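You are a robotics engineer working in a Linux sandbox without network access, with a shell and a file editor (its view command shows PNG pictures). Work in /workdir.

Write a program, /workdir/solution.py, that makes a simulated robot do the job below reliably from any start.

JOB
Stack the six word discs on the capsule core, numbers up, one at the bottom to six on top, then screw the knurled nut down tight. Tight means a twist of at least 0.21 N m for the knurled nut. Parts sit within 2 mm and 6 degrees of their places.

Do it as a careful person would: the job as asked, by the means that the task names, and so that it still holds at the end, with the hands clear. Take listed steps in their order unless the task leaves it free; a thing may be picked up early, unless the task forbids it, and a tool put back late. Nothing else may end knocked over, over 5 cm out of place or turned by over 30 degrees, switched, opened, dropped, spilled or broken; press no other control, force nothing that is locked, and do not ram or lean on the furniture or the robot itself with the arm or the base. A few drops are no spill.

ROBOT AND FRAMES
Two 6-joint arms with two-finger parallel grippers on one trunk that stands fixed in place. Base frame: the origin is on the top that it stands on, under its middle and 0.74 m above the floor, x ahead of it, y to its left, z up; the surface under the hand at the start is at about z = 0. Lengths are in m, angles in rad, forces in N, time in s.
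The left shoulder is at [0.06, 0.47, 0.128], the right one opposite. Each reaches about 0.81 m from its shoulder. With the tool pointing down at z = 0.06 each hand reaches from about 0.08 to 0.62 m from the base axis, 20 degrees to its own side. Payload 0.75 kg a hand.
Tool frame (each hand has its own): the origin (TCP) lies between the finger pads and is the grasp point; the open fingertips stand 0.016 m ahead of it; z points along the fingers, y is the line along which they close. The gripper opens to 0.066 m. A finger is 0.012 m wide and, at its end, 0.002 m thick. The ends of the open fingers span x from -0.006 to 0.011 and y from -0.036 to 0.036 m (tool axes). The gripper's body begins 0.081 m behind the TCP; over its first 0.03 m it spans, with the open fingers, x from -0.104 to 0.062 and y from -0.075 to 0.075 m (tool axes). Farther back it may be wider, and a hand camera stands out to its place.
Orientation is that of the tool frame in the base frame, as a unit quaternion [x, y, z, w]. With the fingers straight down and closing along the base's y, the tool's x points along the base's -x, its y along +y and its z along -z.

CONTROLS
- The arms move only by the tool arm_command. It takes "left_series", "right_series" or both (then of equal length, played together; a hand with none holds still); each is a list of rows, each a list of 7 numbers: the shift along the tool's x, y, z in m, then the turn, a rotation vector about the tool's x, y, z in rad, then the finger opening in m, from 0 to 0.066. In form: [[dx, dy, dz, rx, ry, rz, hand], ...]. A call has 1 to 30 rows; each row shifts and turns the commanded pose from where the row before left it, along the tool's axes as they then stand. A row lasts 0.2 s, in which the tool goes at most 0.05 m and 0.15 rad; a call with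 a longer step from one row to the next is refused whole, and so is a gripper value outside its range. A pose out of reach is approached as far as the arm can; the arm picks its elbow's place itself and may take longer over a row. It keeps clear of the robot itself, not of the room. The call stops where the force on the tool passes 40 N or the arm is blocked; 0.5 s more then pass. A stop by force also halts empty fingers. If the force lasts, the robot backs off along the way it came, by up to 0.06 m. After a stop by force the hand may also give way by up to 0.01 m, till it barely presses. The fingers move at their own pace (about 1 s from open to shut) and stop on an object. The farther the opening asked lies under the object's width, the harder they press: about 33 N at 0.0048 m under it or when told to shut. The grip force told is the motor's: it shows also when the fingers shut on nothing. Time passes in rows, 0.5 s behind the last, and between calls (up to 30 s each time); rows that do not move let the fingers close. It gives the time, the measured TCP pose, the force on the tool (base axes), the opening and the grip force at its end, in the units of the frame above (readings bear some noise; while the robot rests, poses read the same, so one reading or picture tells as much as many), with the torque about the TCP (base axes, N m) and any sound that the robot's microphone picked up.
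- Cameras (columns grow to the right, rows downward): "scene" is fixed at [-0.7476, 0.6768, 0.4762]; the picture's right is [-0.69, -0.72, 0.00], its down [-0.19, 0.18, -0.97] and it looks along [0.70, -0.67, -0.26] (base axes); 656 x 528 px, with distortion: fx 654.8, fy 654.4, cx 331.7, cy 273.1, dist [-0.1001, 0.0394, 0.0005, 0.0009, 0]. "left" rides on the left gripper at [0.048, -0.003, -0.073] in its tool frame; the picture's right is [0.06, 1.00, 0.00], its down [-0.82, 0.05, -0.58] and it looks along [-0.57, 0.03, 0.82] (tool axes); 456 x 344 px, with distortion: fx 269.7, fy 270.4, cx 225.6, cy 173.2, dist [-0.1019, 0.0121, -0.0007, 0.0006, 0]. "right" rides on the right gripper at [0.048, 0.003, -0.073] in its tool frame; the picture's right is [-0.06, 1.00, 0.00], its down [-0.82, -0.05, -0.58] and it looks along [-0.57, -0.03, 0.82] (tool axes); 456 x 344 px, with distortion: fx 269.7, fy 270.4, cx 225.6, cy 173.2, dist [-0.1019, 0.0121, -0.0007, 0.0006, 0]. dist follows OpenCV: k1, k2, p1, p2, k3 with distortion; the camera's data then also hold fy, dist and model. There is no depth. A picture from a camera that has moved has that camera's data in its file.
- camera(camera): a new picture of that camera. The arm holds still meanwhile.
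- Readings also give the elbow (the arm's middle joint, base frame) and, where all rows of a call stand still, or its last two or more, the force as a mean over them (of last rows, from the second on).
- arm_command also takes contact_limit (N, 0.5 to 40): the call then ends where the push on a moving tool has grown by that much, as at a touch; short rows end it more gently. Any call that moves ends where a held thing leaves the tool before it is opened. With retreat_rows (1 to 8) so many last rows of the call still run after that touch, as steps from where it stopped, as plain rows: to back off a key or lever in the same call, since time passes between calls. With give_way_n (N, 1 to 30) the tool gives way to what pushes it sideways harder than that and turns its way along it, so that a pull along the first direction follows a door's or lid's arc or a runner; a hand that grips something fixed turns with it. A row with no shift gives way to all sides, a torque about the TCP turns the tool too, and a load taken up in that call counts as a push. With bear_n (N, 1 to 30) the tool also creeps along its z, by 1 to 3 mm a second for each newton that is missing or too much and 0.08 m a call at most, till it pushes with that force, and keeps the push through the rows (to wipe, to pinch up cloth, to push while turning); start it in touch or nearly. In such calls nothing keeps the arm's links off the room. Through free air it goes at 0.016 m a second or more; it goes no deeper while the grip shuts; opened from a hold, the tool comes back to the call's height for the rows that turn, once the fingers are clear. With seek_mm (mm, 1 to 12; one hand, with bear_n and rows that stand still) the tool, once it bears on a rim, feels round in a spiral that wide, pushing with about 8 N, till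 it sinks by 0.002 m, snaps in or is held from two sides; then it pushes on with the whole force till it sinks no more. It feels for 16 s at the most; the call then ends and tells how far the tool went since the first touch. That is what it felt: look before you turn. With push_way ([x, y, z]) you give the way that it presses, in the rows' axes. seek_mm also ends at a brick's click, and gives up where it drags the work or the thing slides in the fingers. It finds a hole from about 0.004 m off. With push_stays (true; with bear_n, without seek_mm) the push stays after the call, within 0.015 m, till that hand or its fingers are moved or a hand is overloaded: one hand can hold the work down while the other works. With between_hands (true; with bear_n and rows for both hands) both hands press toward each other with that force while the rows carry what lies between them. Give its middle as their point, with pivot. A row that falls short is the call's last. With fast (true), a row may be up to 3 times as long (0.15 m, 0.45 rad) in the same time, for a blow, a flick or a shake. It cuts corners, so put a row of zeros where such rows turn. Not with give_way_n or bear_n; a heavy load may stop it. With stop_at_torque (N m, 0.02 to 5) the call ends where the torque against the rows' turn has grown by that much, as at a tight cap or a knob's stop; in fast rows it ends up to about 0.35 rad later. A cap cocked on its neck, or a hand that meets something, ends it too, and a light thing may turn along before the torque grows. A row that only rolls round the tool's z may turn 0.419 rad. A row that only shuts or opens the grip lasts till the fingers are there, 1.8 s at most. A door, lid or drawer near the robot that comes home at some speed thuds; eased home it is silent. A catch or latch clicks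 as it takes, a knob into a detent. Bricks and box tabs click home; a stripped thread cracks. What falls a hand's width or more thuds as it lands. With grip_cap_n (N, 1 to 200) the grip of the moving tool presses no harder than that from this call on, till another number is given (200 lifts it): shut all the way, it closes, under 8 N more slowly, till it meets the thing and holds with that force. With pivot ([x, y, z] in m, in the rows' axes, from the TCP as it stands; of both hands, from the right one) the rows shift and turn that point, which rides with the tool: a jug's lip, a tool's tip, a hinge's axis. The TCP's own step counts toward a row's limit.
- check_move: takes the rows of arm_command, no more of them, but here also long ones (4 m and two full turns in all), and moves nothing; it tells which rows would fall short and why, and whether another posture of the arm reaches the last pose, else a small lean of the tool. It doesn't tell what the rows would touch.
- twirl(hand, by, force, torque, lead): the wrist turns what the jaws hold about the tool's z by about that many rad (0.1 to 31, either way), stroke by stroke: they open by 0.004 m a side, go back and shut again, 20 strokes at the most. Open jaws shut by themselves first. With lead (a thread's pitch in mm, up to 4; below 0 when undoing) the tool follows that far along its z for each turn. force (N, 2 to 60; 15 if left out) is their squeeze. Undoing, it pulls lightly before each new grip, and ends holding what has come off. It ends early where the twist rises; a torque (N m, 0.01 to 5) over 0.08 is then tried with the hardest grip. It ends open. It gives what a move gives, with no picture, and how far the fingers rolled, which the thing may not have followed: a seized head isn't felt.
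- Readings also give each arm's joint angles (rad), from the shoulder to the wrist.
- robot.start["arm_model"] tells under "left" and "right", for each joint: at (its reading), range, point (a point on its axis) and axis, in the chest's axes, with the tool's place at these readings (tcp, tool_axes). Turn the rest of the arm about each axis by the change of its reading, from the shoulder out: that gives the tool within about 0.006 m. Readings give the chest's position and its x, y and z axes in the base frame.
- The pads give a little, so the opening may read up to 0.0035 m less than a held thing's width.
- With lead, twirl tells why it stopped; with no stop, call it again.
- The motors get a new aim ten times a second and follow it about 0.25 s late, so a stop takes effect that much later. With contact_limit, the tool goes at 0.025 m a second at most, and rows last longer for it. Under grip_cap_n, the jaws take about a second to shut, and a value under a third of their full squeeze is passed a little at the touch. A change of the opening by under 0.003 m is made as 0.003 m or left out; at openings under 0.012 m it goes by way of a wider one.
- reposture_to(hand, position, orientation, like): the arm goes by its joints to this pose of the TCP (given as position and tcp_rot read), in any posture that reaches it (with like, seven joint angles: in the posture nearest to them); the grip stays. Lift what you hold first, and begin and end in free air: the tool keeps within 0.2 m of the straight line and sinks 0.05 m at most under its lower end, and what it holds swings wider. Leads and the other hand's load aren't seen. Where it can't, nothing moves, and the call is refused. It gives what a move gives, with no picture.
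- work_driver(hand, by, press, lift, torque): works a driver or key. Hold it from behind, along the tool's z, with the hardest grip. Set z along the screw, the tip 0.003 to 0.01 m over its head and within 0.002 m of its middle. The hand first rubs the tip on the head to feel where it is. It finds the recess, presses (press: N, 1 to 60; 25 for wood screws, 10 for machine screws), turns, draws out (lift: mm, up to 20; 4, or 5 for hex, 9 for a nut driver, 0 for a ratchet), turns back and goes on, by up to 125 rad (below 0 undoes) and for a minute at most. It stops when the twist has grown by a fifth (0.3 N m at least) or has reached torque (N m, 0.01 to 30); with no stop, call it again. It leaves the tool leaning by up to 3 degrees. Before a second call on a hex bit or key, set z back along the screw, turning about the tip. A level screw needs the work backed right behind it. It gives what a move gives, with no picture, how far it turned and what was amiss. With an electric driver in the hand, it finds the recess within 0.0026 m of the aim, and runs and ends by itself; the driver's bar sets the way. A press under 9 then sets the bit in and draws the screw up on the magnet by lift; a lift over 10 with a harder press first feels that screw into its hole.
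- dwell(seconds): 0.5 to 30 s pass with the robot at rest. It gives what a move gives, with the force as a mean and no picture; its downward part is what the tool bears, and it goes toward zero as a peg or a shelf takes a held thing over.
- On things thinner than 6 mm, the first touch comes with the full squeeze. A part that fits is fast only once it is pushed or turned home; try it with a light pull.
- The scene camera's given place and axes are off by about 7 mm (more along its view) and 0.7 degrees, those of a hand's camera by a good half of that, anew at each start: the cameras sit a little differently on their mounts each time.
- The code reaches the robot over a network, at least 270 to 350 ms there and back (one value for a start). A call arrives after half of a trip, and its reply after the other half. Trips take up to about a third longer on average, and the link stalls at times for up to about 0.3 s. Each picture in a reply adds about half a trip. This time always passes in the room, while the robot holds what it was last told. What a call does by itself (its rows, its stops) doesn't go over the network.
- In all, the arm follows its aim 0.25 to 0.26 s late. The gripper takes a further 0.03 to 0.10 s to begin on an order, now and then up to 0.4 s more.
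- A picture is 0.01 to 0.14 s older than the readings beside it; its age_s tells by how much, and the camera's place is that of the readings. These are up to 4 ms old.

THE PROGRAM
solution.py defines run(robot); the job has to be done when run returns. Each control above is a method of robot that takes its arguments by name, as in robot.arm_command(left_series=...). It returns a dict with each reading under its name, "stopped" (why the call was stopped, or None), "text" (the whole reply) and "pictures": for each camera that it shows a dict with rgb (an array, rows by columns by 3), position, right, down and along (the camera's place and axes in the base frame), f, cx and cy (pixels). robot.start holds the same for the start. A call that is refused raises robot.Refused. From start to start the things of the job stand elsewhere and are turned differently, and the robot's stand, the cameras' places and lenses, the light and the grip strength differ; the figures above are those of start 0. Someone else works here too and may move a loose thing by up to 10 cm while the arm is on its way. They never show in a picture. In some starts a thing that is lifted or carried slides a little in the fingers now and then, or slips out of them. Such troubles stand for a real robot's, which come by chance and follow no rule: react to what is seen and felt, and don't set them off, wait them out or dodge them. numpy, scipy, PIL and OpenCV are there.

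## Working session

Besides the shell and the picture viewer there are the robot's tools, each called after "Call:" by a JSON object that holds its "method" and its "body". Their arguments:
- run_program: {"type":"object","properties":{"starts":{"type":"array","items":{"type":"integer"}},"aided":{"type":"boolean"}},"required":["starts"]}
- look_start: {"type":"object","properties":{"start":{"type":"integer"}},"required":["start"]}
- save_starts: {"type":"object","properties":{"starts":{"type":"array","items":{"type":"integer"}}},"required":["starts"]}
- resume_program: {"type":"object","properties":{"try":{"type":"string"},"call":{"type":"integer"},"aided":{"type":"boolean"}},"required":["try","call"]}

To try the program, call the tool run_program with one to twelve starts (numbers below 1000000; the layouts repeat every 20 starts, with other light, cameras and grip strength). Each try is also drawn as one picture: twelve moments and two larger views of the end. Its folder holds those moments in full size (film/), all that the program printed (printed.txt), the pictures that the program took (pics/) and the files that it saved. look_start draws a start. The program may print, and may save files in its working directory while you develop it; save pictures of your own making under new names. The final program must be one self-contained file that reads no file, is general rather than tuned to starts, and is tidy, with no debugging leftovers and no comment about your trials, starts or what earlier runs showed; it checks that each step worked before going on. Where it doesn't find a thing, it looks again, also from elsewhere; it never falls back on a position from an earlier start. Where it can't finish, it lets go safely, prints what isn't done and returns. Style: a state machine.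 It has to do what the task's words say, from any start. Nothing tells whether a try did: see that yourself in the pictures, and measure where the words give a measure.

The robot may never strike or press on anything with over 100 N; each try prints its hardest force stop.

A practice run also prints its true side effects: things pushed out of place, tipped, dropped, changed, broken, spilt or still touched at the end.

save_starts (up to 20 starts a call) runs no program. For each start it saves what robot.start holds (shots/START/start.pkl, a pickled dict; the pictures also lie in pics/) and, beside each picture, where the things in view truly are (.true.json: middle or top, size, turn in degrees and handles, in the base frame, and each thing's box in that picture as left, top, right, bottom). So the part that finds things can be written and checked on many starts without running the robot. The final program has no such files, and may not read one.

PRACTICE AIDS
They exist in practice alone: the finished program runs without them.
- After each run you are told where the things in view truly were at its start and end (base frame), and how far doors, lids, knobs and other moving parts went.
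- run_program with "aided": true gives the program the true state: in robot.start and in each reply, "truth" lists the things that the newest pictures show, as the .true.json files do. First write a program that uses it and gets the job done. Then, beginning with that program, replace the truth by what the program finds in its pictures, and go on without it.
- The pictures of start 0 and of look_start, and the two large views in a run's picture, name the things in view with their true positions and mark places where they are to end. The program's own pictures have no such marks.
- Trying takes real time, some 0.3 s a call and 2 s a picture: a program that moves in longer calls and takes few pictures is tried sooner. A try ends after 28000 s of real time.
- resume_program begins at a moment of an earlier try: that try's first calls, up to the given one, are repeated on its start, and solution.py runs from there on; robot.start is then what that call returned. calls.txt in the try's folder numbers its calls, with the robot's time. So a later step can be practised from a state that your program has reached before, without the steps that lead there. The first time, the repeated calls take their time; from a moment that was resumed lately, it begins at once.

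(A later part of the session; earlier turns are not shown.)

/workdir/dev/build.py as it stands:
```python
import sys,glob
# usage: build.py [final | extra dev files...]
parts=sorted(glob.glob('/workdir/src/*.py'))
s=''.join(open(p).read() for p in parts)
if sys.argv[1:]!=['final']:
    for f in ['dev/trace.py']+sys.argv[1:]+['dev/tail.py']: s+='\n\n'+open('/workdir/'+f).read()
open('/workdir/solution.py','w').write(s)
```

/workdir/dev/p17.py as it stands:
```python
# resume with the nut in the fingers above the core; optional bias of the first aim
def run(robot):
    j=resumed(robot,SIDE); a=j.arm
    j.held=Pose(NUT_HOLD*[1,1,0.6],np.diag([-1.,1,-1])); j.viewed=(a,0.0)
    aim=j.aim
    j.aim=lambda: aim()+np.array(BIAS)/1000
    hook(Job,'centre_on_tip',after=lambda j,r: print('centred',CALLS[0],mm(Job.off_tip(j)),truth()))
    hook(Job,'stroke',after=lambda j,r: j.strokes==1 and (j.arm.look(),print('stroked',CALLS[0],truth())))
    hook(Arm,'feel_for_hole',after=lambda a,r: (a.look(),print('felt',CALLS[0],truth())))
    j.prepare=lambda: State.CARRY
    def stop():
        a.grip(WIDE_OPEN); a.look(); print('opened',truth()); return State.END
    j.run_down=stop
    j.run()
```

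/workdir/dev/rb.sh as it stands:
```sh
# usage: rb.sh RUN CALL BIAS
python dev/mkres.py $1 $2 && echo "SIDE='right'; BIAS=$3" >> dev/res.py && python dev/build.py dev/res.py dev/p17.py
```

Call:
{"method": "resume_program", "body": {"try": "041_start116", "call": 327, "aided": true}}

```text
start 116: the program ran to its end; ended at 667 s after 159 calls; force stops 0; side effects: none; picture: runs/047_start116/film.png
truly, at the start (base frame, m): word disc middle [0.13, 0.109, 0.019], turned -70.0 degrees; word disc middle [0.194, 0.053, 0.019], turned -88.0 degrees; word disc middle [0.126, 0.168, 0.019], turned -79.0 degrees; word disc middle [0.186, 0.173, 0.019], turned -106.0 degrees; word disc middle [0.134, 0.049, 0.019], turned -61.0 degrees; word disc middle [0.19, 0.113, 0.019], turned -97.0 degrees; knurled nut middle [0.33, -0.16, 0.007], turned -115.0 degrees; capsule core middle [0.285, -0.05, 0.028], turned -90.0 degrees; capsule leaflet middle [0.519, -0.08, 0.133], turned -94.0 degrees; disc stand middle [0.16, 0.111, 0.01], turned -86.0 degrees
truly, at the end (base frame, m): word disc middle [0.285, -0.049, 0.023], turned -70.0 degrees; word disc middle [0.285, -0.049, 0.026], turned -84.0 degrees; word disc middle [0.285, -0.05, 0.029], turned -71.0 degrees; word disc middle [0.285, -0.049, 0.032], turned -104.0 degrees; word disc middle [0.285, -0.049, 0.035], turned -60.0 degrees; word disc middle [0.285, -0.05, 0.038], turned -92.0 degrees; knurled nut middle [0.285, -0.05, 0.053], turned 46.0 degrees; capsule core middle [0.285, -0.05, 0.028], turned -90.0 degrees; disc stand middle [0.16, 0.111, 0.01], turned -86.0 degrees; capsule leaflet middle [0.519, -0.08, 0.133], turned -94.0 degrees
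centred 17 [0.9 0.6 2.9] disc [285 -50  38] y-92 t0 | nut [283 -48  55] y-112 t0 | core [285 -50  28] y-90 t0
stroked 19 disc [285 -50  38] y-93 t0 | nut [284 -45  55] y74 t1 | core [285 -50  28] y-91 t0
centred 57 [ 0.4  1.5 -0.8] disc [283 -49  39] y-92 t4 | nut [282 -49  55] y-141 t4 | core [284 -49  29] y-90 t4
felt 59 disc [285 -49  38] y-90 t0 | nut [285 -50  54] y-139 t0 | core [285 -50  28] y-88 t0
centred 84 [ 1.9 -1.1  1.5] disc [284 -49  38] y-92 t1 | nut [284 -50  54] y-141 t1 | core [285 -50  28] y-90 t1
stroked 86 disc [284 -47  39] y-92 t4 | nut [284 -47  54] y45 t4 | core [285 -49  29] y-90 t4
centred 93 [ 1.1 -0.5  1.1] disc [284 -49  39] y-92 t1 | nut [283 -50  54] y-141 t1 | core [284 -50  28] y-90 t1
felt 95 disc [285 -51  39] y-92 t4 | nut [285 -53  55] y-138 t4 | core [285 -51  29] y-90 t4
centred 111 [ 2.1 -1.5  1.8] disc [284 -49  38] y-92 t0 | nut [284 -50  54] y-139 t0 | core [285 -50  28] y-90 t0
stroked 113 disc [285 -48  39] y-92 t3 | nut [285 -48  54] y46 t3 | core [285 -49  29] y-90 t3
centred 132 [ 1.8 -0.6  0.7] disc [284 -49  38] y-92 t0 | nut [284 -50  54] y-140 t0 | core [285 -50  28] y-90 t0
felt 134 disc [286 -51  39] y-92 t4 | nut [286 -53  55] y-138 t4 | core [285 -51  29] y-90 t4
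centred 154 [ 2.4 -0.6  0.9] disc [284 -49  38] y-92 t0 | nut [284 -50  54] y-139 t0 | core [285 -50  28] y-90 t0
stroked 156 disc [285 -49  38] y-92 t1 | nut [285 -49  54] y46 t1 | core [285 -49  28] y-90 t1
opened disc [285 -50  38] y-92 t0 | nut [285 -50  53] y46 t0 | core [285 -50  28] y-90 t0
```

```bash
cd /workdir && sh dev/rb.sh 041_start121 289 "[0,-3.5,0]"
```

```text
(no output)
```

Call:
{"method": "resume_program", "body": {"try": "041_start121", "call": 289, "aided": true}}

```text
start 121: the program ran to its end; ended at 446 s after 47 calls; force stops 0; side effects: none; picture: runs/048_start121/film.png
truly, at the start (base frame, m): word disc middle [0.22, 0.175, 0.019], turned -85.0 degrees; word disc middle [0.267, 0.105, 0.019], turned -103.0 degrees; word disc middle [0.231, 0.234, 0.019], turned -94.0 degrees; word disc middle [0.29, 0.223, 0.019], turned -121.0 degrees; word disc middle [0.208, 0.117, 0.019], turned -76.0 degrees; word disc middle [0.279, 0.164, 0.019], turned -112.0 degrees; knurled nut middle [0.269, -0.144, 0.007], turned 97.0 degrees; capsule core middle [0.285, -0.05, 0.028], turned -90.0 degrees; capsule leaflet middle [0.519, -0.158, 0.133], turned -82.0 degrees; disc stand middle [0.249, 0.17, 0.01], turned -101.0 degrees
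truly, at the end (base frame, m): word disc middle [0.284, -0.05, 0.023], turned -86.0 degrees; word disc middle [0.285, -0.05, 0.026], turned -104.0 degrees; word disc middle [0.285, -0.05, 0.029], turned -96.0 degrees; word disc middle [0.284, -0.05, 0.032], turned -124.0 degrees; word disc middle [0.285, -0.05, 0.035], turned -96.0 degrees; word disc middle [0.285, -0.05, 0.038], turned -134.0 degrees; knurled nut middle [0.285, -0.05, 0.054], turned -42.0 degrees; capsule core middle [0.285, -0.05, 0.028], turned -91.0 degrees; disc stand middle [0.249, 0.17, 0.01], turned -101.0 degrees; capsule leaflet middle [0.519, -0.158, 0.133], turned -82.0 degrees
centred 18 [0.1 0.7 0.1] disc [285 -50  38] y-109 t0 | nut [285 -53  55] y86 t0 | core [285 -50  28] y-90 t0
stroked 20 disc [285 -50  38] y-110 t0 | nut [282 -48  55] y-96 t1 | core [285 -50  28] y-91 t0
centred 33 [ 1.  -0.4 10.3] disc [286 -47  39] y-111 t7 | nut [286 -45  55] y-23 t7 | core [285 -48  30] y-90 t7
felt 35 disc [285 -52  39] y-112 t5 | nut [285 -53  55] y-28 t5 | core [285 -51  29] y-90 t5
SEAT_NUT, the knurled nut: it does not show between the fingers
opened disc [285 -50  38] y-134 t0 | nut [285 -50  54] y-42 t0 | core [285 -50  28] y-91 t0
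```

```bash
cd /workdir && sh dev/rb.sh 041_start121 289 "[3,1,0]"
```

```text
(no output)
```

Call:
{"method": "resume_program", "body": {"try": "041_start121", "call": 289, "aided": true}}

```text
start 121: the program ran to its end; ended at 448 s after 56 calls; force stops 0; side effects: none; picture: runs/049_start121/film.png
truly, at the start (base frame, m): word disc middle [0.22, 0.175, 0.019], turned -85.0 degrees; word disc middle [0.267, 0.105, 0.019], turned -103.0 degrees; word disc middle [0.231, 0.234, 0.019], turned -94.0 degrees; word disc middle [0.29, 0.223, 0.019], turned -121.0 degrees; word disc middle [0.208, 0.117, 0.019], turned -76.0 degrees; word disc middle [0.279, 0.164, 0.019], turned -112.0 degrees; knurled nut middle [0.269, -0.144, 0.007], turned 97.0 degrees; capsule core middle [0.285, -0.05, 0.028], turned -90.0 degrees; capsule leaflet middle [0.519, -0.158, 0.133], turned -82.0 degrees; disc stand middle [0.249, 0.17, 0.01], turned -101.0 degrees
truly, at the end (base frame, m): word disc middle [0.285, -0.051, 0.023], turned -83.0 degrees; word disc middle [0.285, -0.051, 0.026], turned -101.0 degrees; word disc middle [0.285, -0.051, 0.029], turned -93.0 degrees; word disc middle [0.285, -0.051, 0.032], turned -119.0 degrees; word disc middle [0.285, -0.051, 0.035], turned -73.0 degrees; word disc middle [0.285, -0.051, 0.038], turned -108.0 degrees; knurled nut middle [0.285, -0.05, 0.053], turned -105.0 degrees; capsule core middle [0.285, -0.05, 0.028], turned -90.0 degrees; disc stand middle [0.249, 0.17, 0.01], turned -101.0 degrees; capsule leaflet middle [0.519, -0.158, 0.133], turned -82.0 degrees
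centred 21 [ 0.  -0.   0.3] disc [285 -50  38] y-109 t0 | nut [287 -49  55] y86 t0 | core [285 -50  28] y-90 t0
stroked 23 disc [286 -48  39] y-108 t4 | nut [286 -47  55] y-101 t5 | core [286 -49  29] y-90 t4
centred 39 [-1.8  0.5 -0.9] disc [286 -49  38] y-108 t1 | nut [286 -49  54] y80 t1 | core [285 -50  28] y-90 t1
felt 41 disc [285 -51  39] y-108 t3 | nut [284 -52  55] y78 t2 | core [285 -51  29] y-90 t3
centred 51 [-2.   0.3 -0.8] disc [286 -49  38] y-108 t0 | nut [285 -49  54] y78 t0 | core [285 -50  28] y-90 t0
stroked 53 disc [286 -48  39] y-108 t4 | nut [286 -47  54] y-105 t4 | core [285 -49  29] y-90 t4
opened disc [285 -51  38] y-108 t0 | nut [285 -50  53] y-105 t0 | core [285 -50  28] y-90 t0
```

```bash
cd /workdir && wc -l src/*.py && cat src/10_head.py src/30_arm.py
```

```text
  171 src/10_head.py
  466 src/20_vision.py
  262 src/30_arm.py
  610 src/40_job.py
 1509 total
"""Stack the six word discs on the capsule core, then screw the knurled nut down tight.

The hand cameras find every part by fitting its outline. Each grasp and each placement is
measured against the fingers in the same picture, so errors of the arm's readings drop out.
Lengths are in metres and angles in radians.
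"""
from copy import copy
from dataclasses import dataclass
from enum import Enum, auto

import cv2
import numpy as np
from scipy.spatial.transform import Rotation

UP = np.array([0.0, 0.0, 1.0])

# The parts. Discs go by their numbers, one to six; the leaflet gives the colour of each.
NUT = 7
DISC_HUES = {1: 42.0, 2: 275.0, 3: 213.0, 4: 130.0, 5: 345.0}
GREY_DISC = 6
CORE_SEAT, CORE_TIP, SHAFT_RADIUS = 0.021, 0.048, 0.004

# The gripper: widest opening, fingertips ahead of the TCP, and the outline of a fingertip
# as (x, y beyond the pad's face, z) in the tool frame.
WIDE_OPEN = 0.066
FINGERTIP = 0.016
FINGER_OUTLINE = np.array([[0.0099, 0.0053, 0.008], [0.0088, 0.0001, 0.016],
                           [-0.0016, 0.0001, 0.016], [-0.0038, 0.0001, 0.0038]])

# The arms: a row's longest step, the longest span from shoulder to wrist that is used, the joints'
# dead bands (the shoulder's for each metre of reach) and the least turn worth asking of each.
MOST_ROWS, ROW_SHIFT, ROW_TURN, ROW_ROLL = 30, 0.048, 0.12, 0.4
LONGEST_STRETCH = 0.597
DEAD_BANDS = np.array([0.0062, 0.056, 0.013, 0.010, 0.009, 0.008])
LEAST_TURNS = np.array([0.001, 0.002, 0.003, 0.005, 0.005, 0.01])
TOUCH_FORCE, BEARING_FORCE, PRESSING_FORCE = 6.0, 7.0, 14.0

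# Pictures: the least detail of a printed face at two distances, the support for a usable fit and
# for a clear one, and the part of the table that is searched (x from, x to, y from, y to).
PRINT_DISTANCES, LEAST_PRINT = (0.1, 0.4), (0.185, 0.09)
LEAST_SUPPORT, CLEAR_SUPPORT = 0.55, 0.75
WORK_AREA, SEARCH_LEVEL = (-0.08, 0.5, -0.56, 0.56), 0.014
VIEW_YS, NEAREST_VIEW_XS = (0.1, 0.18, 0.28, 0.36), (0.18, 0.1, 0.1, 0.18)

# The job: where the left hand waits (the right one opposite), the height of the TCP in transit,
# the span from shoulder to wrist that leaves room for corrections, and the tries for each part.
PARKING, MEETING = np.array([0.24, 0.38, 0.22]), np.array([0.16, 0.0, 0.17])
TRANSIT_HEIGHT, STAND_OFF = 0.09, 0.125
EASY_STRETCH, MOST_LEAN = 0.585, 0.5
MOST_TRIES, MOST_APPROACHES = 10, 8

# Grasps: the opening before one, and the middle of the part's top face in the tool frame, for a
# disc on its post, a disc flat on the table and the nut. A held part looks nearer to the camera than
# it is, by this much in the left tool's frame.
PICK_OPENING = 0.048
POST_HOLD, TABLE_HOLD, NUT_HOLD = np.array([[0.0025, 0.0, 0.0095], [0.0025, 0.0, 0.012], [0.0015, 0.0, 0.005]])
HELD_OFFSET = np.array([0.0009, -0.00015, 0.0])

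# Screwing: the nut's top when just set on and when seated, the TCP's height meanwhile, the wrist's
# swing to either side, the squeezes (N), and the twists (N m) that tell of seating, that count as
# tight, that are aimed at, and that the wrist's friction adds to a reading.
NUT_STARTED, NUT_SEATED, SCREWING_HEIGHT = 0.0606, 0.0536, 0.0605
WRIST_SWING, MOST_STROKES = 2.7, 16
LIGHT_SQUEEZE, FULL_SQUEEZE = 15, 200
SEATING_TWIST, TIGHT_TWIST, AIMED_TWIST, WRIST_FRICTION = 0.08, 0.21, 0.3, 0.05


# ---------------------------------------------------------------- geometry

def turn(vector):
    return cv2.Rodrigues(np.asarray(vector, float))[0]


def turn_vector(matrix):
    return Rotation.from_matrix(matrix).as_rotvec()


def proper(matrix):
    """The rotation nearest to a matrix of rounded readings."""
    return Rotation.from_matrix(matrix).as_matrix()


def unit(vectors):
    return vectors / np.maximum(np.linalg.norm(vectors, axis=-1, keepdims=True), 1e-12)


def swing_onto(direction, goal):
    """The least rotation that takes one unit vector onto another."""
    axis = np.cross(direction, goal)
    return turn(unit(axis) * np.arctan2(np.linalg.norm(axis), direction @ goal))


def flat_distance(a, b):
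    return float(np.hypot(a[0] - b[0], a[1] - b[1]))


def wrap(angle):
    return (angle + np.pi) % (2 * np.pi) - np.pi


def slant(axes):
    """The angle between a part's own z axis and the vertical."""
    return float(np.arccos(np.clip(axes[2, 2], -1, 1)))


def ring(radius, z=0.0, sides=48, y=0.0):
    angles = np.arange(sides) * 2 * np.pi / sides
    return np.c_[radius * np.cos(angles), y + radius * np.sin(angles), np.full(sides, z)]


def prism(radius, bottom, top, sides=48, y=0.0):
    return np.vstack([ring(radius, bottom, sides, y), ring(radius, top, sides, y)])


def box(xs, ys, zs):
    return np.array([[x, y, z] for x in xs for y in ys for z in zs])


@dataclass
class Pose:
    position: np.ndarray
    axes: np.ndarray

    def place(self, points):
        return self.position + points @ self.axes.T

    def local(self, points):
        return (points - self.position) @ self.axes

    def carry(self, other):
        return Pose(self.place(other.position), self.axes @ other.axes)

    def relative(self, other):
        return Pose(self.local(other.position), self.axes.T @ other.axes)


def upright(position, yaw=0.0):
    return Pose(np.asarray(position, float), turn(UP * yaw))


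# The holder of the core, about the core's axis on the table: plate, flange, hex collar; bolts.
HOLDER_SOLIDS = [box((-0.012, 0.012), (-0.044, 0.044), (0.0, 0.003)), prism(0.026, 0.0, 0.008),
                 prism(0.02656, 0.008, 0.0182, 6)]
BOLT_PLACE = 0.0342
HOLDER_BOLTS = [ring(0.0045, 0.006, 24, y) for y in (-BOLT_PLACE, BOLT_PLACE)]


@dataclass(frozen=True)
class Shape:
    """A round part as it shows from one side, about the middle of the face on that side."""
    radius: float
    height: float
    inner: float   # the radius of the hole, or of the flat within the bevel
    bevel: float = 0.0

    @property
    def solid(self):
        return prism(self.radius, -self.height, 0.0)


DISC = Shape(0.015, 0.003, 0.0042)
NUT_TOP, NUT_BOTTOM = Shape(0.0138, 0.014, 0.0126, 0.0011), Shape(0.0138, 0.014, 0.0041)


def shape_of(part, overturned=False):
    return DISC if part != NUT else NUT_BOTTOM if overturned else NUT_TOP


def part_name(part):
    return "the knurled nut" if part == NUT else f"disc {part}"



# ---------------------------------------------------------------- the arms

class Trouble(Exception):
    """A step did not work; the message tells what was seen or felt."""


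class Chain:
    """The kinematics of one arm, by its six driven joints."""

    def __init__(self, model, chest):
        self.driven = [k for k, axis in enumerate(model["axis"]) if any(axis)]
        self.tool = Pose(np.array(model["tcp"]) + chest, proper(np.array(model["tool_axes"]).T))
        self.signs = np.r_[np.ones(5), np.sign(model["axis"][-1] @ self.tool.axes[:, 2])]
        self.rest = self.angles(model["at"])
        self.points = np.array(model["point"])[self.driven] + chest
        self.axes = unit(np.array(model["axis"])[self.driven]) * self.signs[:, None]
        self.lowest, self.highest = np.sort(np.array(model["range"])[self.driven].T * self.signs, axis=0)
        self.shoulder = self.points[1]
        self.wrist = self.tool.local(self.points[4])

    def angles(self, readings):
        """The driven joints' angles; the last one counts about the tool's z."""
        return np.array(readings)[self.driven] * self.signs

    def room(self, angles):
        """How far the joint nearest to its limit is from it."""
        return float(np.minimum(angles - self.lowest, self.highest - angles).min())

    def forward(self, angles):
        """The tool's pose, and how it moves and turns with each joint."""
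        link, axes, points = Pose(np.zeros(3), np.eye(3)), [], []
        for axis, point, angle in zip(self.axes, self.points, angles - self.rest):
            axes.append(link.axes @ axis)
            points.append(link.place(point))
            swing = turn(axis * angle)
            link = link.carry(Pose(point - swing @ point, swing))
        pose = link.carry(self.tool)
        return pose, np.hstack([np.cross(axes, pose.position - np.array(points)), axes]).T

    def inverse(self, pose, angles):
        for _ in range(40):
            now, slopes = self.forward(angles)
            miss = np.r_[pose.position - now.position, turn_vector(pose.axes @ now.axes.T)]
            step = np.linalg.solve(slopes.T @ slopes + 1e-7 * np.eye(6), slopes.T @ miss)
            angles = angles + step * min(1, 0.25 / max(np.abs(step).max(), 1e-9))
            if np.abs(step).max() < 1e-6:
                break
        return angles

    def stretch(self, pose):
        return float(np.linalg.norm(pose.place(self.wrist) - self.shoulder))

    def within_reach(self, pose):
        """This pose, drawn toward the shoulder as far as the arm needs."""
        span = pose.place(self.wrist) - self.shoulder
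        flat = np.hypot(span[0], span[1])
        room = np.sqrt(max(LONGEST_STRETCH ** 2 - span[2] ** 2, 0.0))
        return Pose(pose.position - span * [1, 1, 0] * max(0.0, 1 - room / flat), pose.axes)


def between(start, goal, pace, least=0):
    """Poses on the straight way from start to goal, at most a row's step apart."""
    shift, swing = goal.position - start.position, turn_vector(goal.axes @ start.axes.T)
    count = int(np.ceil(max(np.linalg.norm(shift) / pace, np.linalg.norm(swing) / ROW_TURN, least) - 1e-6))
    return [Pose(start.position + shift * share, turn(swing * share) @ start.axes)
            for share in np.linspace(0, 1, count + 1)[1:]]


class Arm:
    """One arm with its gripper and camera.

    The hand truly leans a few degrees from its readings. Its pose is given with that lean taken
    out, as far as the pictures have told it.
    """

    def __init__(self, robot, side):
        self.robot, self.side = robot, side
        self.outward = 1 if side == "left" else -1
        self.chain = Chain(robot.start["arm_model"][side], np.array(robot.start["chest position"]))
        self.opening, self.tilt, self.mounts = WIDE_OPEN, np.eye(3), []
        self.read(robot.start)
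        self.forget_command()
        self.mount = self.pose.relative(camera_pose(robot.camera(camera=side)["pictures"][side]))

    @property
    def pose(self):
        return Pose(self.reading.position, self.tilt @ self.reading.axes)

    @property
    def sideways(self):
        """Whether the wrist is bent up, as it is with the fingers level."""
        return self.angles[4] < 0

    def read(self, reply):
        self.reading = Pose(np.array(reply[f"{self.side}_position"]),
                            Rotation.from_quat(reply[f"{self.side}_tcp_rot"]).as_matrix())
        self.angles = self.chain.inverse(self.reading, self.chain.angles(reply[f"{self.side}_joint angles"]))
        self.gap = reply[f"{self.side}_finger_gap"]
        self.force = np.array(reply[f"{self.side}_contact_force"])
        self.moment = np.array(reply[f"{self.side}_moment"])

    def forget_command(self):
        self.command, self.pushing = self.angles, np.full(6, 0.5)

    def look(self):
        data = self.robot.camera(camera=self.side)["pictures"][self.side]
        if self.opening == WIDE_OPEN and len(self.mounts) < 3:
            self.calibrate(Picture(data, self.pose.carry(self.mount), self.pose, self.gap))
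        return Picture(data, self.pose.carry(self.mount), self.pose, self.gap)

    def calibrate(self, picture):
        """Learn the camera's place on the hand from a picture of the open fingers."""
        fit = fit_fingers(picture)
        if fit.support > 0.9:
            middle = FINGER_OUTLINE.mean(axis=0) * [1, 0, 1]
            self.mounts.append(self.mount.position + middle - picture.tool.local(fit.pose.place(middle)))
            self.mount = Pose(np.median(self.mounts, axis=0), self.mount.axes)

    def level(self, seen):
        """Learn the hand's lean from a thing that stands upright; gives that thing's pose anew."""
        local = self.pose.relative(seen)
        self.tilt = swing_onto(seen.axes[:, 2], UP) @ self.tilt
        return self.pose.carry(local)

    def stance(self, lean=0.0):
        """Fingers down and closing along x, leaning away from the shoulder by this much."""
        return turn(UP * -self.outward * np.pi / 2) @ turn([0, -lean, 0]) @ np.diag([-1.0, 1.0, -1.0])

    def dead_bands(self, pose):
        bands = DEAD_BANDS.copy()
        bands[1] *= flat_distance(pose.position, self.chain.shoulder)
        return bands

    def send(self, commands, rest=0, **options):
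        """Play joint commands as rows; gives the reason of a stop, or None."""
        aim, rows = self.chain.forward(self.command)[0], []
        for command in commands:
            for pose in between(aim, self.chain.forward(command)[0], ROW_SHIFT, 1):
                step = aim.relative(pose)
                rows.append([*step.position.tolist(), *turn_vector(step.axes).tolist(), self.opening])
                aim = pose
            self.pushing = np.clip(self.pushing + (command - self.command) / self.dead_bands(aim), 0, 1)
            self.command = command
        rows += [[0.0] * 6 + [self.opening]] * rest
        return self.play(rows, **options)

    def play(self, rows, **options):
        for first in range(0, len(rows), MOST_ROWS):
            reply = self.robot.arm_command(**{f"{self.side}_series": rows[first:first + MOST_ROWS]}, **options)
            self.read(reply)
            if reply["stopped"] or "out of reach" in reply["text"]:
                self.forget_command()
                return reply["stopped"] or f"a pose is out of the {self.side} arm's reach"
        return None

    def glide(self, goals, pace, **options):
        """Go along straight lines through these poses; gives the reason of a stop, or None.

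        A joint only moves once its command has crossed a dead band of friction, so the command
        is led ahead on the side toward which the joint is to move. At each corner the arm is
        given time to arrive.
        """
        angles, pushing, start, commands = self.angles, self.pushing, self.reading, []
        lead = self.command - angles + (1 - pushing) * self.dead_bands(start)
        for goal in goals:
            goal = Pose(goal.position, self.tilt.T @ goal.axes)
            for pose in between(start, goal, pace):
                wanted = self.chain.inverse(self.chain.within_reach(pose), angles)
                if self.chain.room(wanted) < min(0.02, self.chain.room(self.angles) - 0.01):
                    raise Trouble(f"the {self.side} arm cannot take a pose on its way")
                moving = np.abs(wanted - angles) > LEAST_TURNS
                pushing = np.where(moving, wanted > angles, pushing)
                offset = lead - (1 - pushing) * self.dead_bands(pose)
                if not commands:
                    commands.append(angles + offset)
                angles = np.where(moving, wanted, angles)
                commands.append(angles + offset)
            commands += commands[-1:] * 2 * bool(between(start, goal, pace))
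            start = goal
        return self.send(commands[:-1], **options)

    def go(self, *goals, pace=0.025):
        stop = self.glide(goals, pace)
        if stop:
            raise Trouble(stop)

    def bend_wrist(self, goal, bend):
        """Go by the joints to a pose, with the wrist bent down (1) or up (-1)."""
        goal = Pose(goal.position, self.tilt.T @ goal.axes)
        angles = self.chain.inverse(goal, np.r_[self.angles[:3], 0.0, bend, 0.0])
        stop = self.send(np.linspace(self.command, angles, 27)[1:])
        if stop:
            raise Trouble(stop)

    def beside_meeting(self):
        """The pose from which the hand turns sideways to meet the other, and to which it turns back."""
        return Pose(MEETING + [0, 0.2 * self.outward, 0.03], self.stance())

    def turn_sideways(self, axes):
        """Point the fingers level toward the place where the hands meet, from its own side."""
        self.travel(self.beside_meeting())
        self.bend_wrist(Pose(MEETING + [0, STAND_OFF * self.outward, 0], axes), -1)

    def travel(self, goal):
        """Go to a pose with the fingers down, by a way that leads over all that lies on the table."""
        if self.sideways:
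            self.go(Pose(self.pose.position * [1, 0, 1] + [0, STAND_OFF * self.outward, 0], self.pose.axes))
            self.bend_wrist(self.beside_meeting(), 1)
        first, last = (Pose(np.r_[pose.position[:2], max(pose.position[2], TRANSIT_HEIGHT)], pose.axes)
                       for pose in (self.pose, goal))
        unwound = Pose(first.position, first.axes @ turn(UP * (np.clip(self.angles[5], -1.5, 1.5) - self.angles[5])))
        self.go(first, unwound, last, goal)

    def rise(self):
        self.travel(Pose(self.pose.position + UP * max(0.0, TRANSIT_HEIGHT - self.pose.position[2]), self.stance()))

    def park(self):
        self.travel(Pose(PARKING * [1, self.outward, 1], self.stance()))

    def nudge(self, shift, rows=1):
        """Shift the command a little."""
        aim = self.chain.forward(self.command)[0]
        stop = self.send([self.chain.inverse(self.chain.within_reach(Pose(aim.position + shift * share, aim.axes)), self.command)
                          for share in np.arange(1, rows + 1) / rows])
        if stop:
            raise Trouble(stop)

    def settle(self, position, across, along):
        """Correct by the readings until the TCP is this near to a place, across and in height."""
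        for _ in range(8):
            miss = position - self.pose.position
            off = np.array([np.hypot(miss[0], miss[1]) / across] * 2 + [abs(miss[2]) / along])
            if off.max() < 1:
                return True
            shift = np.clip(miss, -0.004, 0.004) * (off > 0.5)
            if self.force[2] > BEARING_FORCE:
                if miss[2] < -along:
                    break
                shift[2] = max(shift[2], 0.0007 * (self.force[2] > PRESSING_FORCE))
            self.nudge(shift)
        return False

    def roll(self, angle, step=ROW_ROLL, rest=0, **options):
        """Turn the wrist alone; gives the reason of a stop, or None."""
        count = max(1, int(np.ceil(abs(angle) / step)))
        self.command = self.command + np.eye(6)[5] * angle
        rows = [[0.0] * 5 + [angle / count, self.opening]] * count + [[0.0] * 6 + [self.opening]] * rest
        return self.play(rows, **options)

    def feel_for_hole(self):
        """Press the held part on what it rests on, and rub it about until it drops in."""
        self.send([], rest=2, bear_n=4, seek_mm=8, grip_cap_n=FULL_SQUEEZE)
        self.forget_command()

    def grip(self, opening, **options):
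        self.opening = opening
        self.send([], rest=1, **options)

    def grips(self, shape):
        return self.opening == 0 and -0.0045 < self.gap - 2 * shape.radius < 0.002
```

```bash
cd /workdir && sed -n 1,420p src/40_job.py
```

```text
# ---------------------------------------------------------------- the job

class State(Enum):
    PREPARE = auto()
    FIND_CORE = auto()
    FIND_PART = auto()
    PICK = auto()
    TURN_OVER = auto()
    CARRY = auto()
    ALIGN = auto()
    THREAD_DISC = auto()
    SEAT_NUT = auto()
    RUN_DOWN = auto()
    TIGHTEN = auto()
    INSPECT = auto()
    SET_DOWN = auto()
    RECOVER = auto()
    FINISH = auto()
    END = auto()


class Job:
    """The state machine. Each state does its step, checks it and gives the next state."""

    def __init__(self, robot):
        self.robot = robot
        self.arms, self.arm, self.lean = [], None, 0.0
        self.holder, self.viewed = None, None     # the holder's pose; the arm and lean that measured it
        self.sightings, self.hints = [], []       # parts seen so far; places worth a look
        self.refuted = []                         # places where a close look did not find the part
        self.part, self.tries = 1, 0              # the part that is due; failed tries at it
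        self.target, self.held = None, None       # its pose where it lies; in the tool frame
        self.overturned = False                   # whether its underside is up
        self.yaws = []                            # turns of the hand with which it could not be taken
        self.approaches, self.places = 0, []      # its failed approaches; where parts were taken
        self.strokes, self.twists = 0, []         # strokes at the nut; twists that it has taken
        self.tops, self.done = [], False          # the nut's heights at each grip; whether it is tight

    @property
    def shape(self):
        return shape_of(self.part, self.overturned)

    def run(self):
        steps = {
            State.PREPARE: self.prepare,
            State.FIND_CORE: self.find_core,
            State.FIND_PART: self.find_part,
            State.PICK: self.pick,
            State.TURN_OVER: self.turn_over,
            State.CARRY: self.carry,
            State.ALIGN: self.align,
            State.THREAD_DISC: self.thread_disc,
            State.SEAT_NUT: self.seat_nut,
            State.RUN_DOWN: self.run_down,
            State.TIGHTEN: self.tighten,
            State.INSPECT: self.inspect,
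            State.SET_DOWN: self.set_down,
            State.RECOVER: self.recover,
            State.FINISH: self.finish,
        }
        state = State.PREPARE
        while state is not State.END:
            try:
                state = steps[state]()
            except (Trouble, self.robot.Refused) as trouble:
                print(f"{state.name}, {part_name(self.part)}: {trouble}")
                self.tries += 1
                state = State.RECOVER if self.tries < MOST_TRIES else State.FINISH

    # ------------------------------------------------------------ finding things

    def prepare(self):
        """Draw both hands back from the leaflet and to their sides, where they overlook the table."""
        self.arms = self.arms or [Arm(self.robot, side) for side in ("left", "right")]
        for arm in self.arms:
            self.arm = arm
            x, y, z = arm.pose.position
            arm.go(Pose(np.array([min(x, PARKING[0]), y, max(z, PARKING[2])]), arm.pose.axes))
            arm.park()
        return State.FIND_CORE

    def find_core(self):
        pictures = [arm.look() for arm in self.arms]
        fits = [find_holder(picture) for picture in pictures]
        for arm, position in self.sweep():
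            if any(fits):
                break
            fits = [find_holder(self.look_from(arm, position))]
        if not any(fits):
            raise Trouble("the core's holder is nowhere to be seen")
        self.holder = max(filter(None, fits), key=lambda fit: fit.support * fit.visible).pose
        for picture in pictures:
            self.note(picture)
        return State.FIND_PART

    def find_part(self):
        """Look about until two views agree on where the part lies, then choose the arm for it."""
        sweep, followed = self.sweep(), []
        while (sighting := self.confirmed_sighting()) is None:
            hints = self.hints + [seen.pose.position for seen in reversed(self.sightings) if seen.part == self.part]
            hints = [hint for hint in hints if all(flat_distance(hint, other) > 0.03 for other in followed)]
            if hints and len(followed) < 6:
                followed.append(hints[0])
                views = self.views_of(hints[0])
            elif sweep:
                views = [sweep.pop(0)]
            else:
                self.refuted = []
                raise Trouble("it is nowhere to be seen")
            for arm, position in views:
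                self.note(self.look_from(arm, position))
        self.target, self.hints = sighting.pose, []
        for _ in range(2):
            leans = {arm: self.lean_for(arm) for arm in self.arms}
            self.use(min(self.arms, key=lambda arm: leans[arm] - 0.05 * (arm is self.arm)))
            self.lean = leans[self.arm]
            if self.viewed != (self.arm, self.lean):
                picture = self.view_core()
                self.plumb(picture)
                self.note(picture)
        return State.PICK

    def sweep(self):
        """Viewpoints that together cover the table, as pairs of an arm and a position; other ones at each try."""
        return [(arm, np.array([(0.22, 0.18, 0.25)[self.tries % 3], y * arm.outward, 0.2]))
                for arm in sorted(self.arms, key=lambda arm: arm is not self.arm)
                for y in np.linspace(0.02, 0.47, 7)]

    def views_of(self, point):
        """Two viewpoints that look inward onto a place, clear of the robot and of where the leaflet may stand."""
        arm = self.arm if point[1] * self.arm.outward > -0.03 else self.arms[int(point[1] < 0)]
        return [(arm, np.array([np.clip(point[0], np.interp(y, VIEW_YS, NEAREST_VIEW_XS), 0.26), y * arm.outward, 0.17]))
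                for y in min(point[1] * arm.outward, 0.44) + np.array([0.07, 0.0])]

    def look_from(self, arm, position):
        self.use(arm)
        arm.travel(Pose(position, arm.stance()))
        return arm.look()

    def use(self, arm):
        if arm is not self.arm:
            self.arm.park()
            self.arm = arm

    def behind_core(self, picture):
        """The pixels taken by the fingers, by the holder, and by the core and what is on it."""
        solids = HOLDER_SOLIDS + [prism(0.018, 0.012, CORE_TIP)]
        return picture.fingers | picture.mask([self.holder.place(solid) for solid in solids], 2)

    def note(self, picture):
        found = [seen for seen in find_parts(picture, self.behind_core(picture), self.part)
                 if flat_distance(seen.pose.position, self.holder.position) > 0.02]
        self.sightings += found
        return found

    def confirmed_sighting(self):
        """The latest sighting of the part that a view from elsewhere bears out, or None."""
        sightings = [seen for seen in self.sightings if seen.part == self.part
                     and sum(flat_distance(seen.pose.position, place) < 0.03 for place in self.refuted) < 2]
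        for seen in reversed(sightings):
            if any(np.linalg.norm(other.eye - seen.eye) > 0.04
                   and np.linalg.norm(other.pose.position - seen.pose.position) < 0.025 for other in sightings):
                return seen
        return None

    def forget(self, place):
        self.sightings = [seen for seen in self.sightings
                          if seen.part != self.part or flat_distance(seen.pose.position, place) > 0.04]
        self.hints.append(place)

    def lean_for(self, arm):
        """The least lean of the tool with which this arm reaches both the part and the core."""
        places = (self.target.position + UP * 0.03, self.holder.position * [1, 1, 0] + UP * 0.075)
        for lean in np.arange(0, MOST_LEAN, 0.04):
            if all(arm.chain.stretch(Pose(place, arm.stance(lean))) < EASY_STRETCH for place in places):
                return float(lean)
        return MOST_LEAN

    def view_core(self):
        """Look at the core from above and measure its holder afresh; gives the picture."""
        arm = self.arm
        for aside, height in np.roll([(0.03, 0.11), (0.0, 0.14), (0.05, 0.13)], -self.tries, axis=0):
            arm.travel(Pose(self.holder.position * [1, 1, 0] + [0, aside * arm.outward, height], arm.stance(self.lean)))
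            picture = arm.look()
            fit = find_holder(picture, self.stack_top() + self.shape.height, self.holder)
            if fit:
                self.level(picture, fit.pose)
                return picture
        raise Trouble("the core's holder does not show from above")

    def level(self, picture, holder):
        """Learn the hand's lean from the holder as this picture shows it."""
        arm = self.arm
        self.holder, self.viewed = arm.level(holder), (arm, self.lean)
        picture.camera, picture.tool = arm.pose.carry(arm.mount), arm.pose

    def plumb(self, picture):
        """Let the top of the stack tell the holder's lean, as the stack hides ever more of the holder."""
        holder = self.part > 3 and plumb_holder(picture, self.holder, self.stack_top())
        if holder:
            self.level(picture, holder)

    def track_holder(self, picture, cover, search):
        """Refit the holder, of which the stack and this solid hide some."""
        fit = fit_holder(picture, self.holder, self.stack_top(), [cover], 0.0005, search)
        if fit.support < 0.42:
            raise Trouble("the core's holder does not show clearly")
        self.holder = Pose(fit.pose.position, self.holder.axes)

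    def stack_top(self):
        """The height on which the part that is due will rest."""
        return CORE_SEAT + DISC.height * (self.part - 1)

    # ------------------------------------------------------------ fetching a part

    def pick(self):
        arm, hold = self.arm, NUT_HOLD if self.part == NUT else POST_HOLD
        arm.opening = PICK_OPENING
        arm.travel(self.grasp(arm.stance(self.lean), hold, UP * (0.07 - self.target.position[2])))
        picture = arm.look()
        self.recognise(picture)
        self.lean = max(self.lean, self.lean_for(arm))
        if self.part != NUT and self.target.position[2] < self.holder.position[2] + 0.013:
            hold = TABLE_HOLD
        self.yaws.append(0.0 if hold is POST_HOLD and not self.yaws else self.free_yaw(picture))
        self.take(arm, self.shape, turn(UP * self.yaws[-1]) @ arm.stance(self.lean), hold, UP)
        self.held, self.yaws = arm.pose.relative(self.target), []
        self.places.append(self.target.position)
        self.track_held(arm.look())
        return State.CARRY

    def free_yaw(self, picture):
        """The turn of the hand that leaves the fingers the most room, and is unlike those that failed.

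        It mostly swings the camera's bracket toward the robot, away from the leaflet.
        """
        place = self.target.place(-UP * self.shape.height)
        return min(-self.arm.outward * np.radians(np.arange(-40, 140, 10)),
                   key=lambda yaw: crowding(picture, place, yaw) + 0.02 * abs(yaw)
                   + 0.15 * sum(np.cos(yaw - failed) ** 8 for failed in self.yaws))

    def grasp(self, stance, hold, offset=0.0):
        """The tool's pose with the target at this place in the fingers, or so far off it."""
        return Pose(self.target.position + offset - stance @ hold, stance)

    def take(self, arm, shape, stance, hold, way):
        """Steer the open fingers around the target by sight, coming from this direction, and shut them."""
        def grasp(distance=0.0):
            return self.grasp(stance, hold, way * distance)

        def check(distance, slack):
            miss = arm.pose.position - grasp(distance).position
            if np.linalg.norm(np.cross(miss, way)) > slack or (miss @ way > 0.004 and arm.force @ way > BEARING_FORCE):
                raise Trouble("something is in the fingers' way")

        short = FINGERTIP - hold[2] + 0.006
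        arm.go(grasp(0.035), grasp(short), pace=0.012)
        check(short, 0.01)
        self.track_target(arm.look(), shape, 0.008)
        arm.go(grasp(), pace=0.006)
        arm.settle(grasp().position, 0.0012, 0.0015)
        self.track_target(arm.look(), shape, 0.004)
        arm.settle(grasp().position, 0.0012, 0.0015)
        check(0.0, 0.004)
        arm.grip(0.0, grip_cap_n=FULL_SQUEEZE)
        self.forget(self.target.position)
        if not arm.grips(shape):
            raise Trouble(f"the fingers shut to {arm.gap * 1000:.0f} mm")

    def recognise(self, picture):
        """Make sure from close by that the target is the part that is due, and see which side is up."""
        expected = self.target.position
        self.forget(expected)
        nearest = identify(picture, expected, self.behind_core(picture), 0.015, self.part, LEAST_SUPPORT)
        for seen in self.note(picture) + [nearest]:
            if seen and seen.part == self.part and flat_distance(seen.pose.position, expected) < 0.035:
                self.target, self.overturned = seen.pose, seen.overturned
                return
        self.refuted.append(expected)
        raise Trouble("it does not show where it was seen before")

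    def turn_over(self):
        """Hold the part out sideways, and let the other hand take it from its other side."""
        giver, taker = self.arm, self.arms[self.arm is self.arms[0]]
        shape, hold = shape_of(self.part), NUT_HOLD if self.part == NUT else POST_HOLD
        giver.turn_sideways(giver.stance(np.pi / 2))
        giver.go(Pose(MEETING, giver.stance(np.pi / 2)))
        self.track_held(giver.look())
        shown = giver.pose.carry(self.held)
        self.target = shown.carry(Pose(-UP * self.shape.height, np.diag([1.0, -1.0, -1.0])))
        stance = taker.stance(np.pi / 2) @ turn(UP * -taker.outward * np.pi / 2)
        taker.opening = PICK_OPENING
        taker.turn_sideways(stance)
        taker.go(self.grasp(stance, hold, stance @ [0.04, 0, -0.105]))
        for locate, distance in ((find_offered, 0.05), (fit_offered, 0.04), (fit_offered, 0.035)):
            fit = locate(taker.look(), shape, self.target)
            if fit.support < LEAST_SUPPORT:
                raise Trouble("it does not show to the other hand")
            self.target = fit.pose
            stance = swing_onto(-stance[:, 2], self.target.axes[:, 2]) @ stance
            taker.go(self.grasp(stance, hold, -stance[:, 2] * distance), pace=0.015)
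        self.take(taker, shape, stance, hold, -stance[:, 2])
        self.arm, self.lean, self.overturned = taker, 0.0, False
        self.held = taker.pose.relative(self.target)
        self.part_hands()
        taker.travel(taker.beside_meeting())
        self.track_held(taker.look())
        return State.SET_DOWN

    def part_hands(self):
        """Open the hand that has met the working one, and draw it away."""
        for arm in self.arms:
            if arm is not self.arm and arm.sideways:
                arm.grip(WIDE_OPEN)
                arm.park()

    def track_target(self, picture, shape, search):
        fit = fit_part(picture, shape, self.target, picture.fingers, search, search, 0.05)
        if fit.support < LEAST_SUPPORT:
            raise Trouble("it does not show under the fingers")
        self.target = fit.pose

    def track_held(self, picture):
        """Measure how the part lies in the fingers; gives the solid that it fills."""
        fit = fit_held(picture, self.shape, self.arm.pose.carry(self.held))
        if not self.gripping() or fit.support < LEAST_SUPPORT:
            raise Trouble("it does not show between the fingers")
        self.held = self.arm.pose.relative(fit.pose)
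        return fit.pose.place(self.shape.solid)

    def gripping(self):
        return self.arm.grips(self.shape)

    def carrying(self, underside):
        """The tool's pose that holds the part level, with the middle of its underside at this place."""
        stance = self.arm.stance(self.lean)
        axes = swing_onto(stance @ self.held.axes[:, 2], UP) @ stance
        return Pose(underside + UP * self.shape.height - axes @ self.held.position, axes)

    def aim(self):
        """Where the part's underside is to meet the core's tip; each failed approach tries farther aside."""
        offset = self.arm.pose.axes @ (HELD_OFFSET * [1, self.arm.outward, 1])
        aside = turn(UP * 2.4 * self.approaches) @ [0.00015 * self.approaches, 0, 0]
        return self.holder.place(UP * CORE_TIP) + offset + aside

    def over_tip(self, height):
        return self.carrying(self.aim() + UP * height)

    def off_tip(self):
        """The way from the core's tip to the middle of the held part's underside."""
        return self.arm.pose.carry(self.held).place(-UP * self.shape.height) - self.aim()

    def placeable(self):
        """Whether the hand can hold the part level over the core; for the nut, with the tool upright."""
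        hover = self.over_tip(0.01)
        return (slant(-hover.axes) < (0.06 if self.part == NUT else MOST_LEAN + 0.1)
                and self.arm.chain.stretch(hover) < LONGEST_STRETCH)

    def measure(self, search):
        """Measure the held part and the core's holder in one picture."""
        picture = self.arm.look()
        self.track_holder(picture, self.track_held(picture), search)

    def carry(self):
        self.approaches = 0
        if self.overturned:
            return State.TURN_OVER
        if self.placeable():
            self.arm.travel(self.over_tip(0.026))
            self.measure(0.015)
        return State.ALIGN if self.placeable() else State.SET_DOWN

    def align(self):
        """Bring the part level to just above the tip, and see there how it lies to it."""
        self.arm.go(self.over_tip(0.022), self.over_tip(0.015), pace=0.008)
        for height in (0.013, 0.009) if self.part == NUT else (0.011, 0.006):
            self.lower_over_tip(height)
            self.measure(0.008)
        if np.linalg.norm(self.off_tip()[:2]) > 0.003:
            return self.realign("the hand does not keep it over the core")
        if slant(self.arm.pose.carry(self.held).axes) > 0.07:
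            return self.realign("it hangs askew in the fingers")
        return State.SEAT_NUT if self.part == NUT else State.THREAD_DISC

    def realign(self, reason):
        self.approaches += 1
        if self.approaches >= MOST_APPROACHES or not self.placeable():
            raise Trouble(reason)
        return State.ALIGN

    def lower_over_tip(self, height):
        """Steer the part down until it is at this height over the tip, or touches."""
        slack, guided = (0.0012, 0.002) if self.part == NUT else (0.0007, -0.0015)
        for count in range(40):
            miss = self.off_tip()
            if miss[2] < height or self.arm.force[2] > (TOUCH_FORCE if miss[2] < 0.0025 else PRESSING_FORCE):
                return
            entered = miss[2] < guided
            centred = np.hypot(miss[0], miss[1]) < slack + 0.15 * max(miss[2], 0) + 0.0001 * max(count - 15, 0)
            step = 0.0007 if -0.0015 < miss[2] < 0.002 else 0.0017
            self.arm.nudge(-miss * [1, 1, 0] * (not entered) - UP * step * (entered or centred))
        raise Trouble("the hand does not come to rest over the core")

    def thread_disc(self):
        """Slide the disc down the core and let go as low as the fingertips allow."""
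        arm = self.arm
        self.lower_over_tip(-0.004)
        self.measure(0.004)
        miss = self.off_tip()
        if miss[2] > -0.003 or np.linalg.norm(miss[:2]) > 0.006 or slant(arm.pose.carry(self.held).axes) > 0.2:
            return self.realign("it catches on the core's tip")
        arm.nudge(UP * min(self.stack_top() + 0.006 - CORE_TIP, miss[2]) - miss, 3)
        self.release()
        return State.INSPECT

    def release(self):
        self.held = None
        self.arm.grip(WIDE_OPEN)
```

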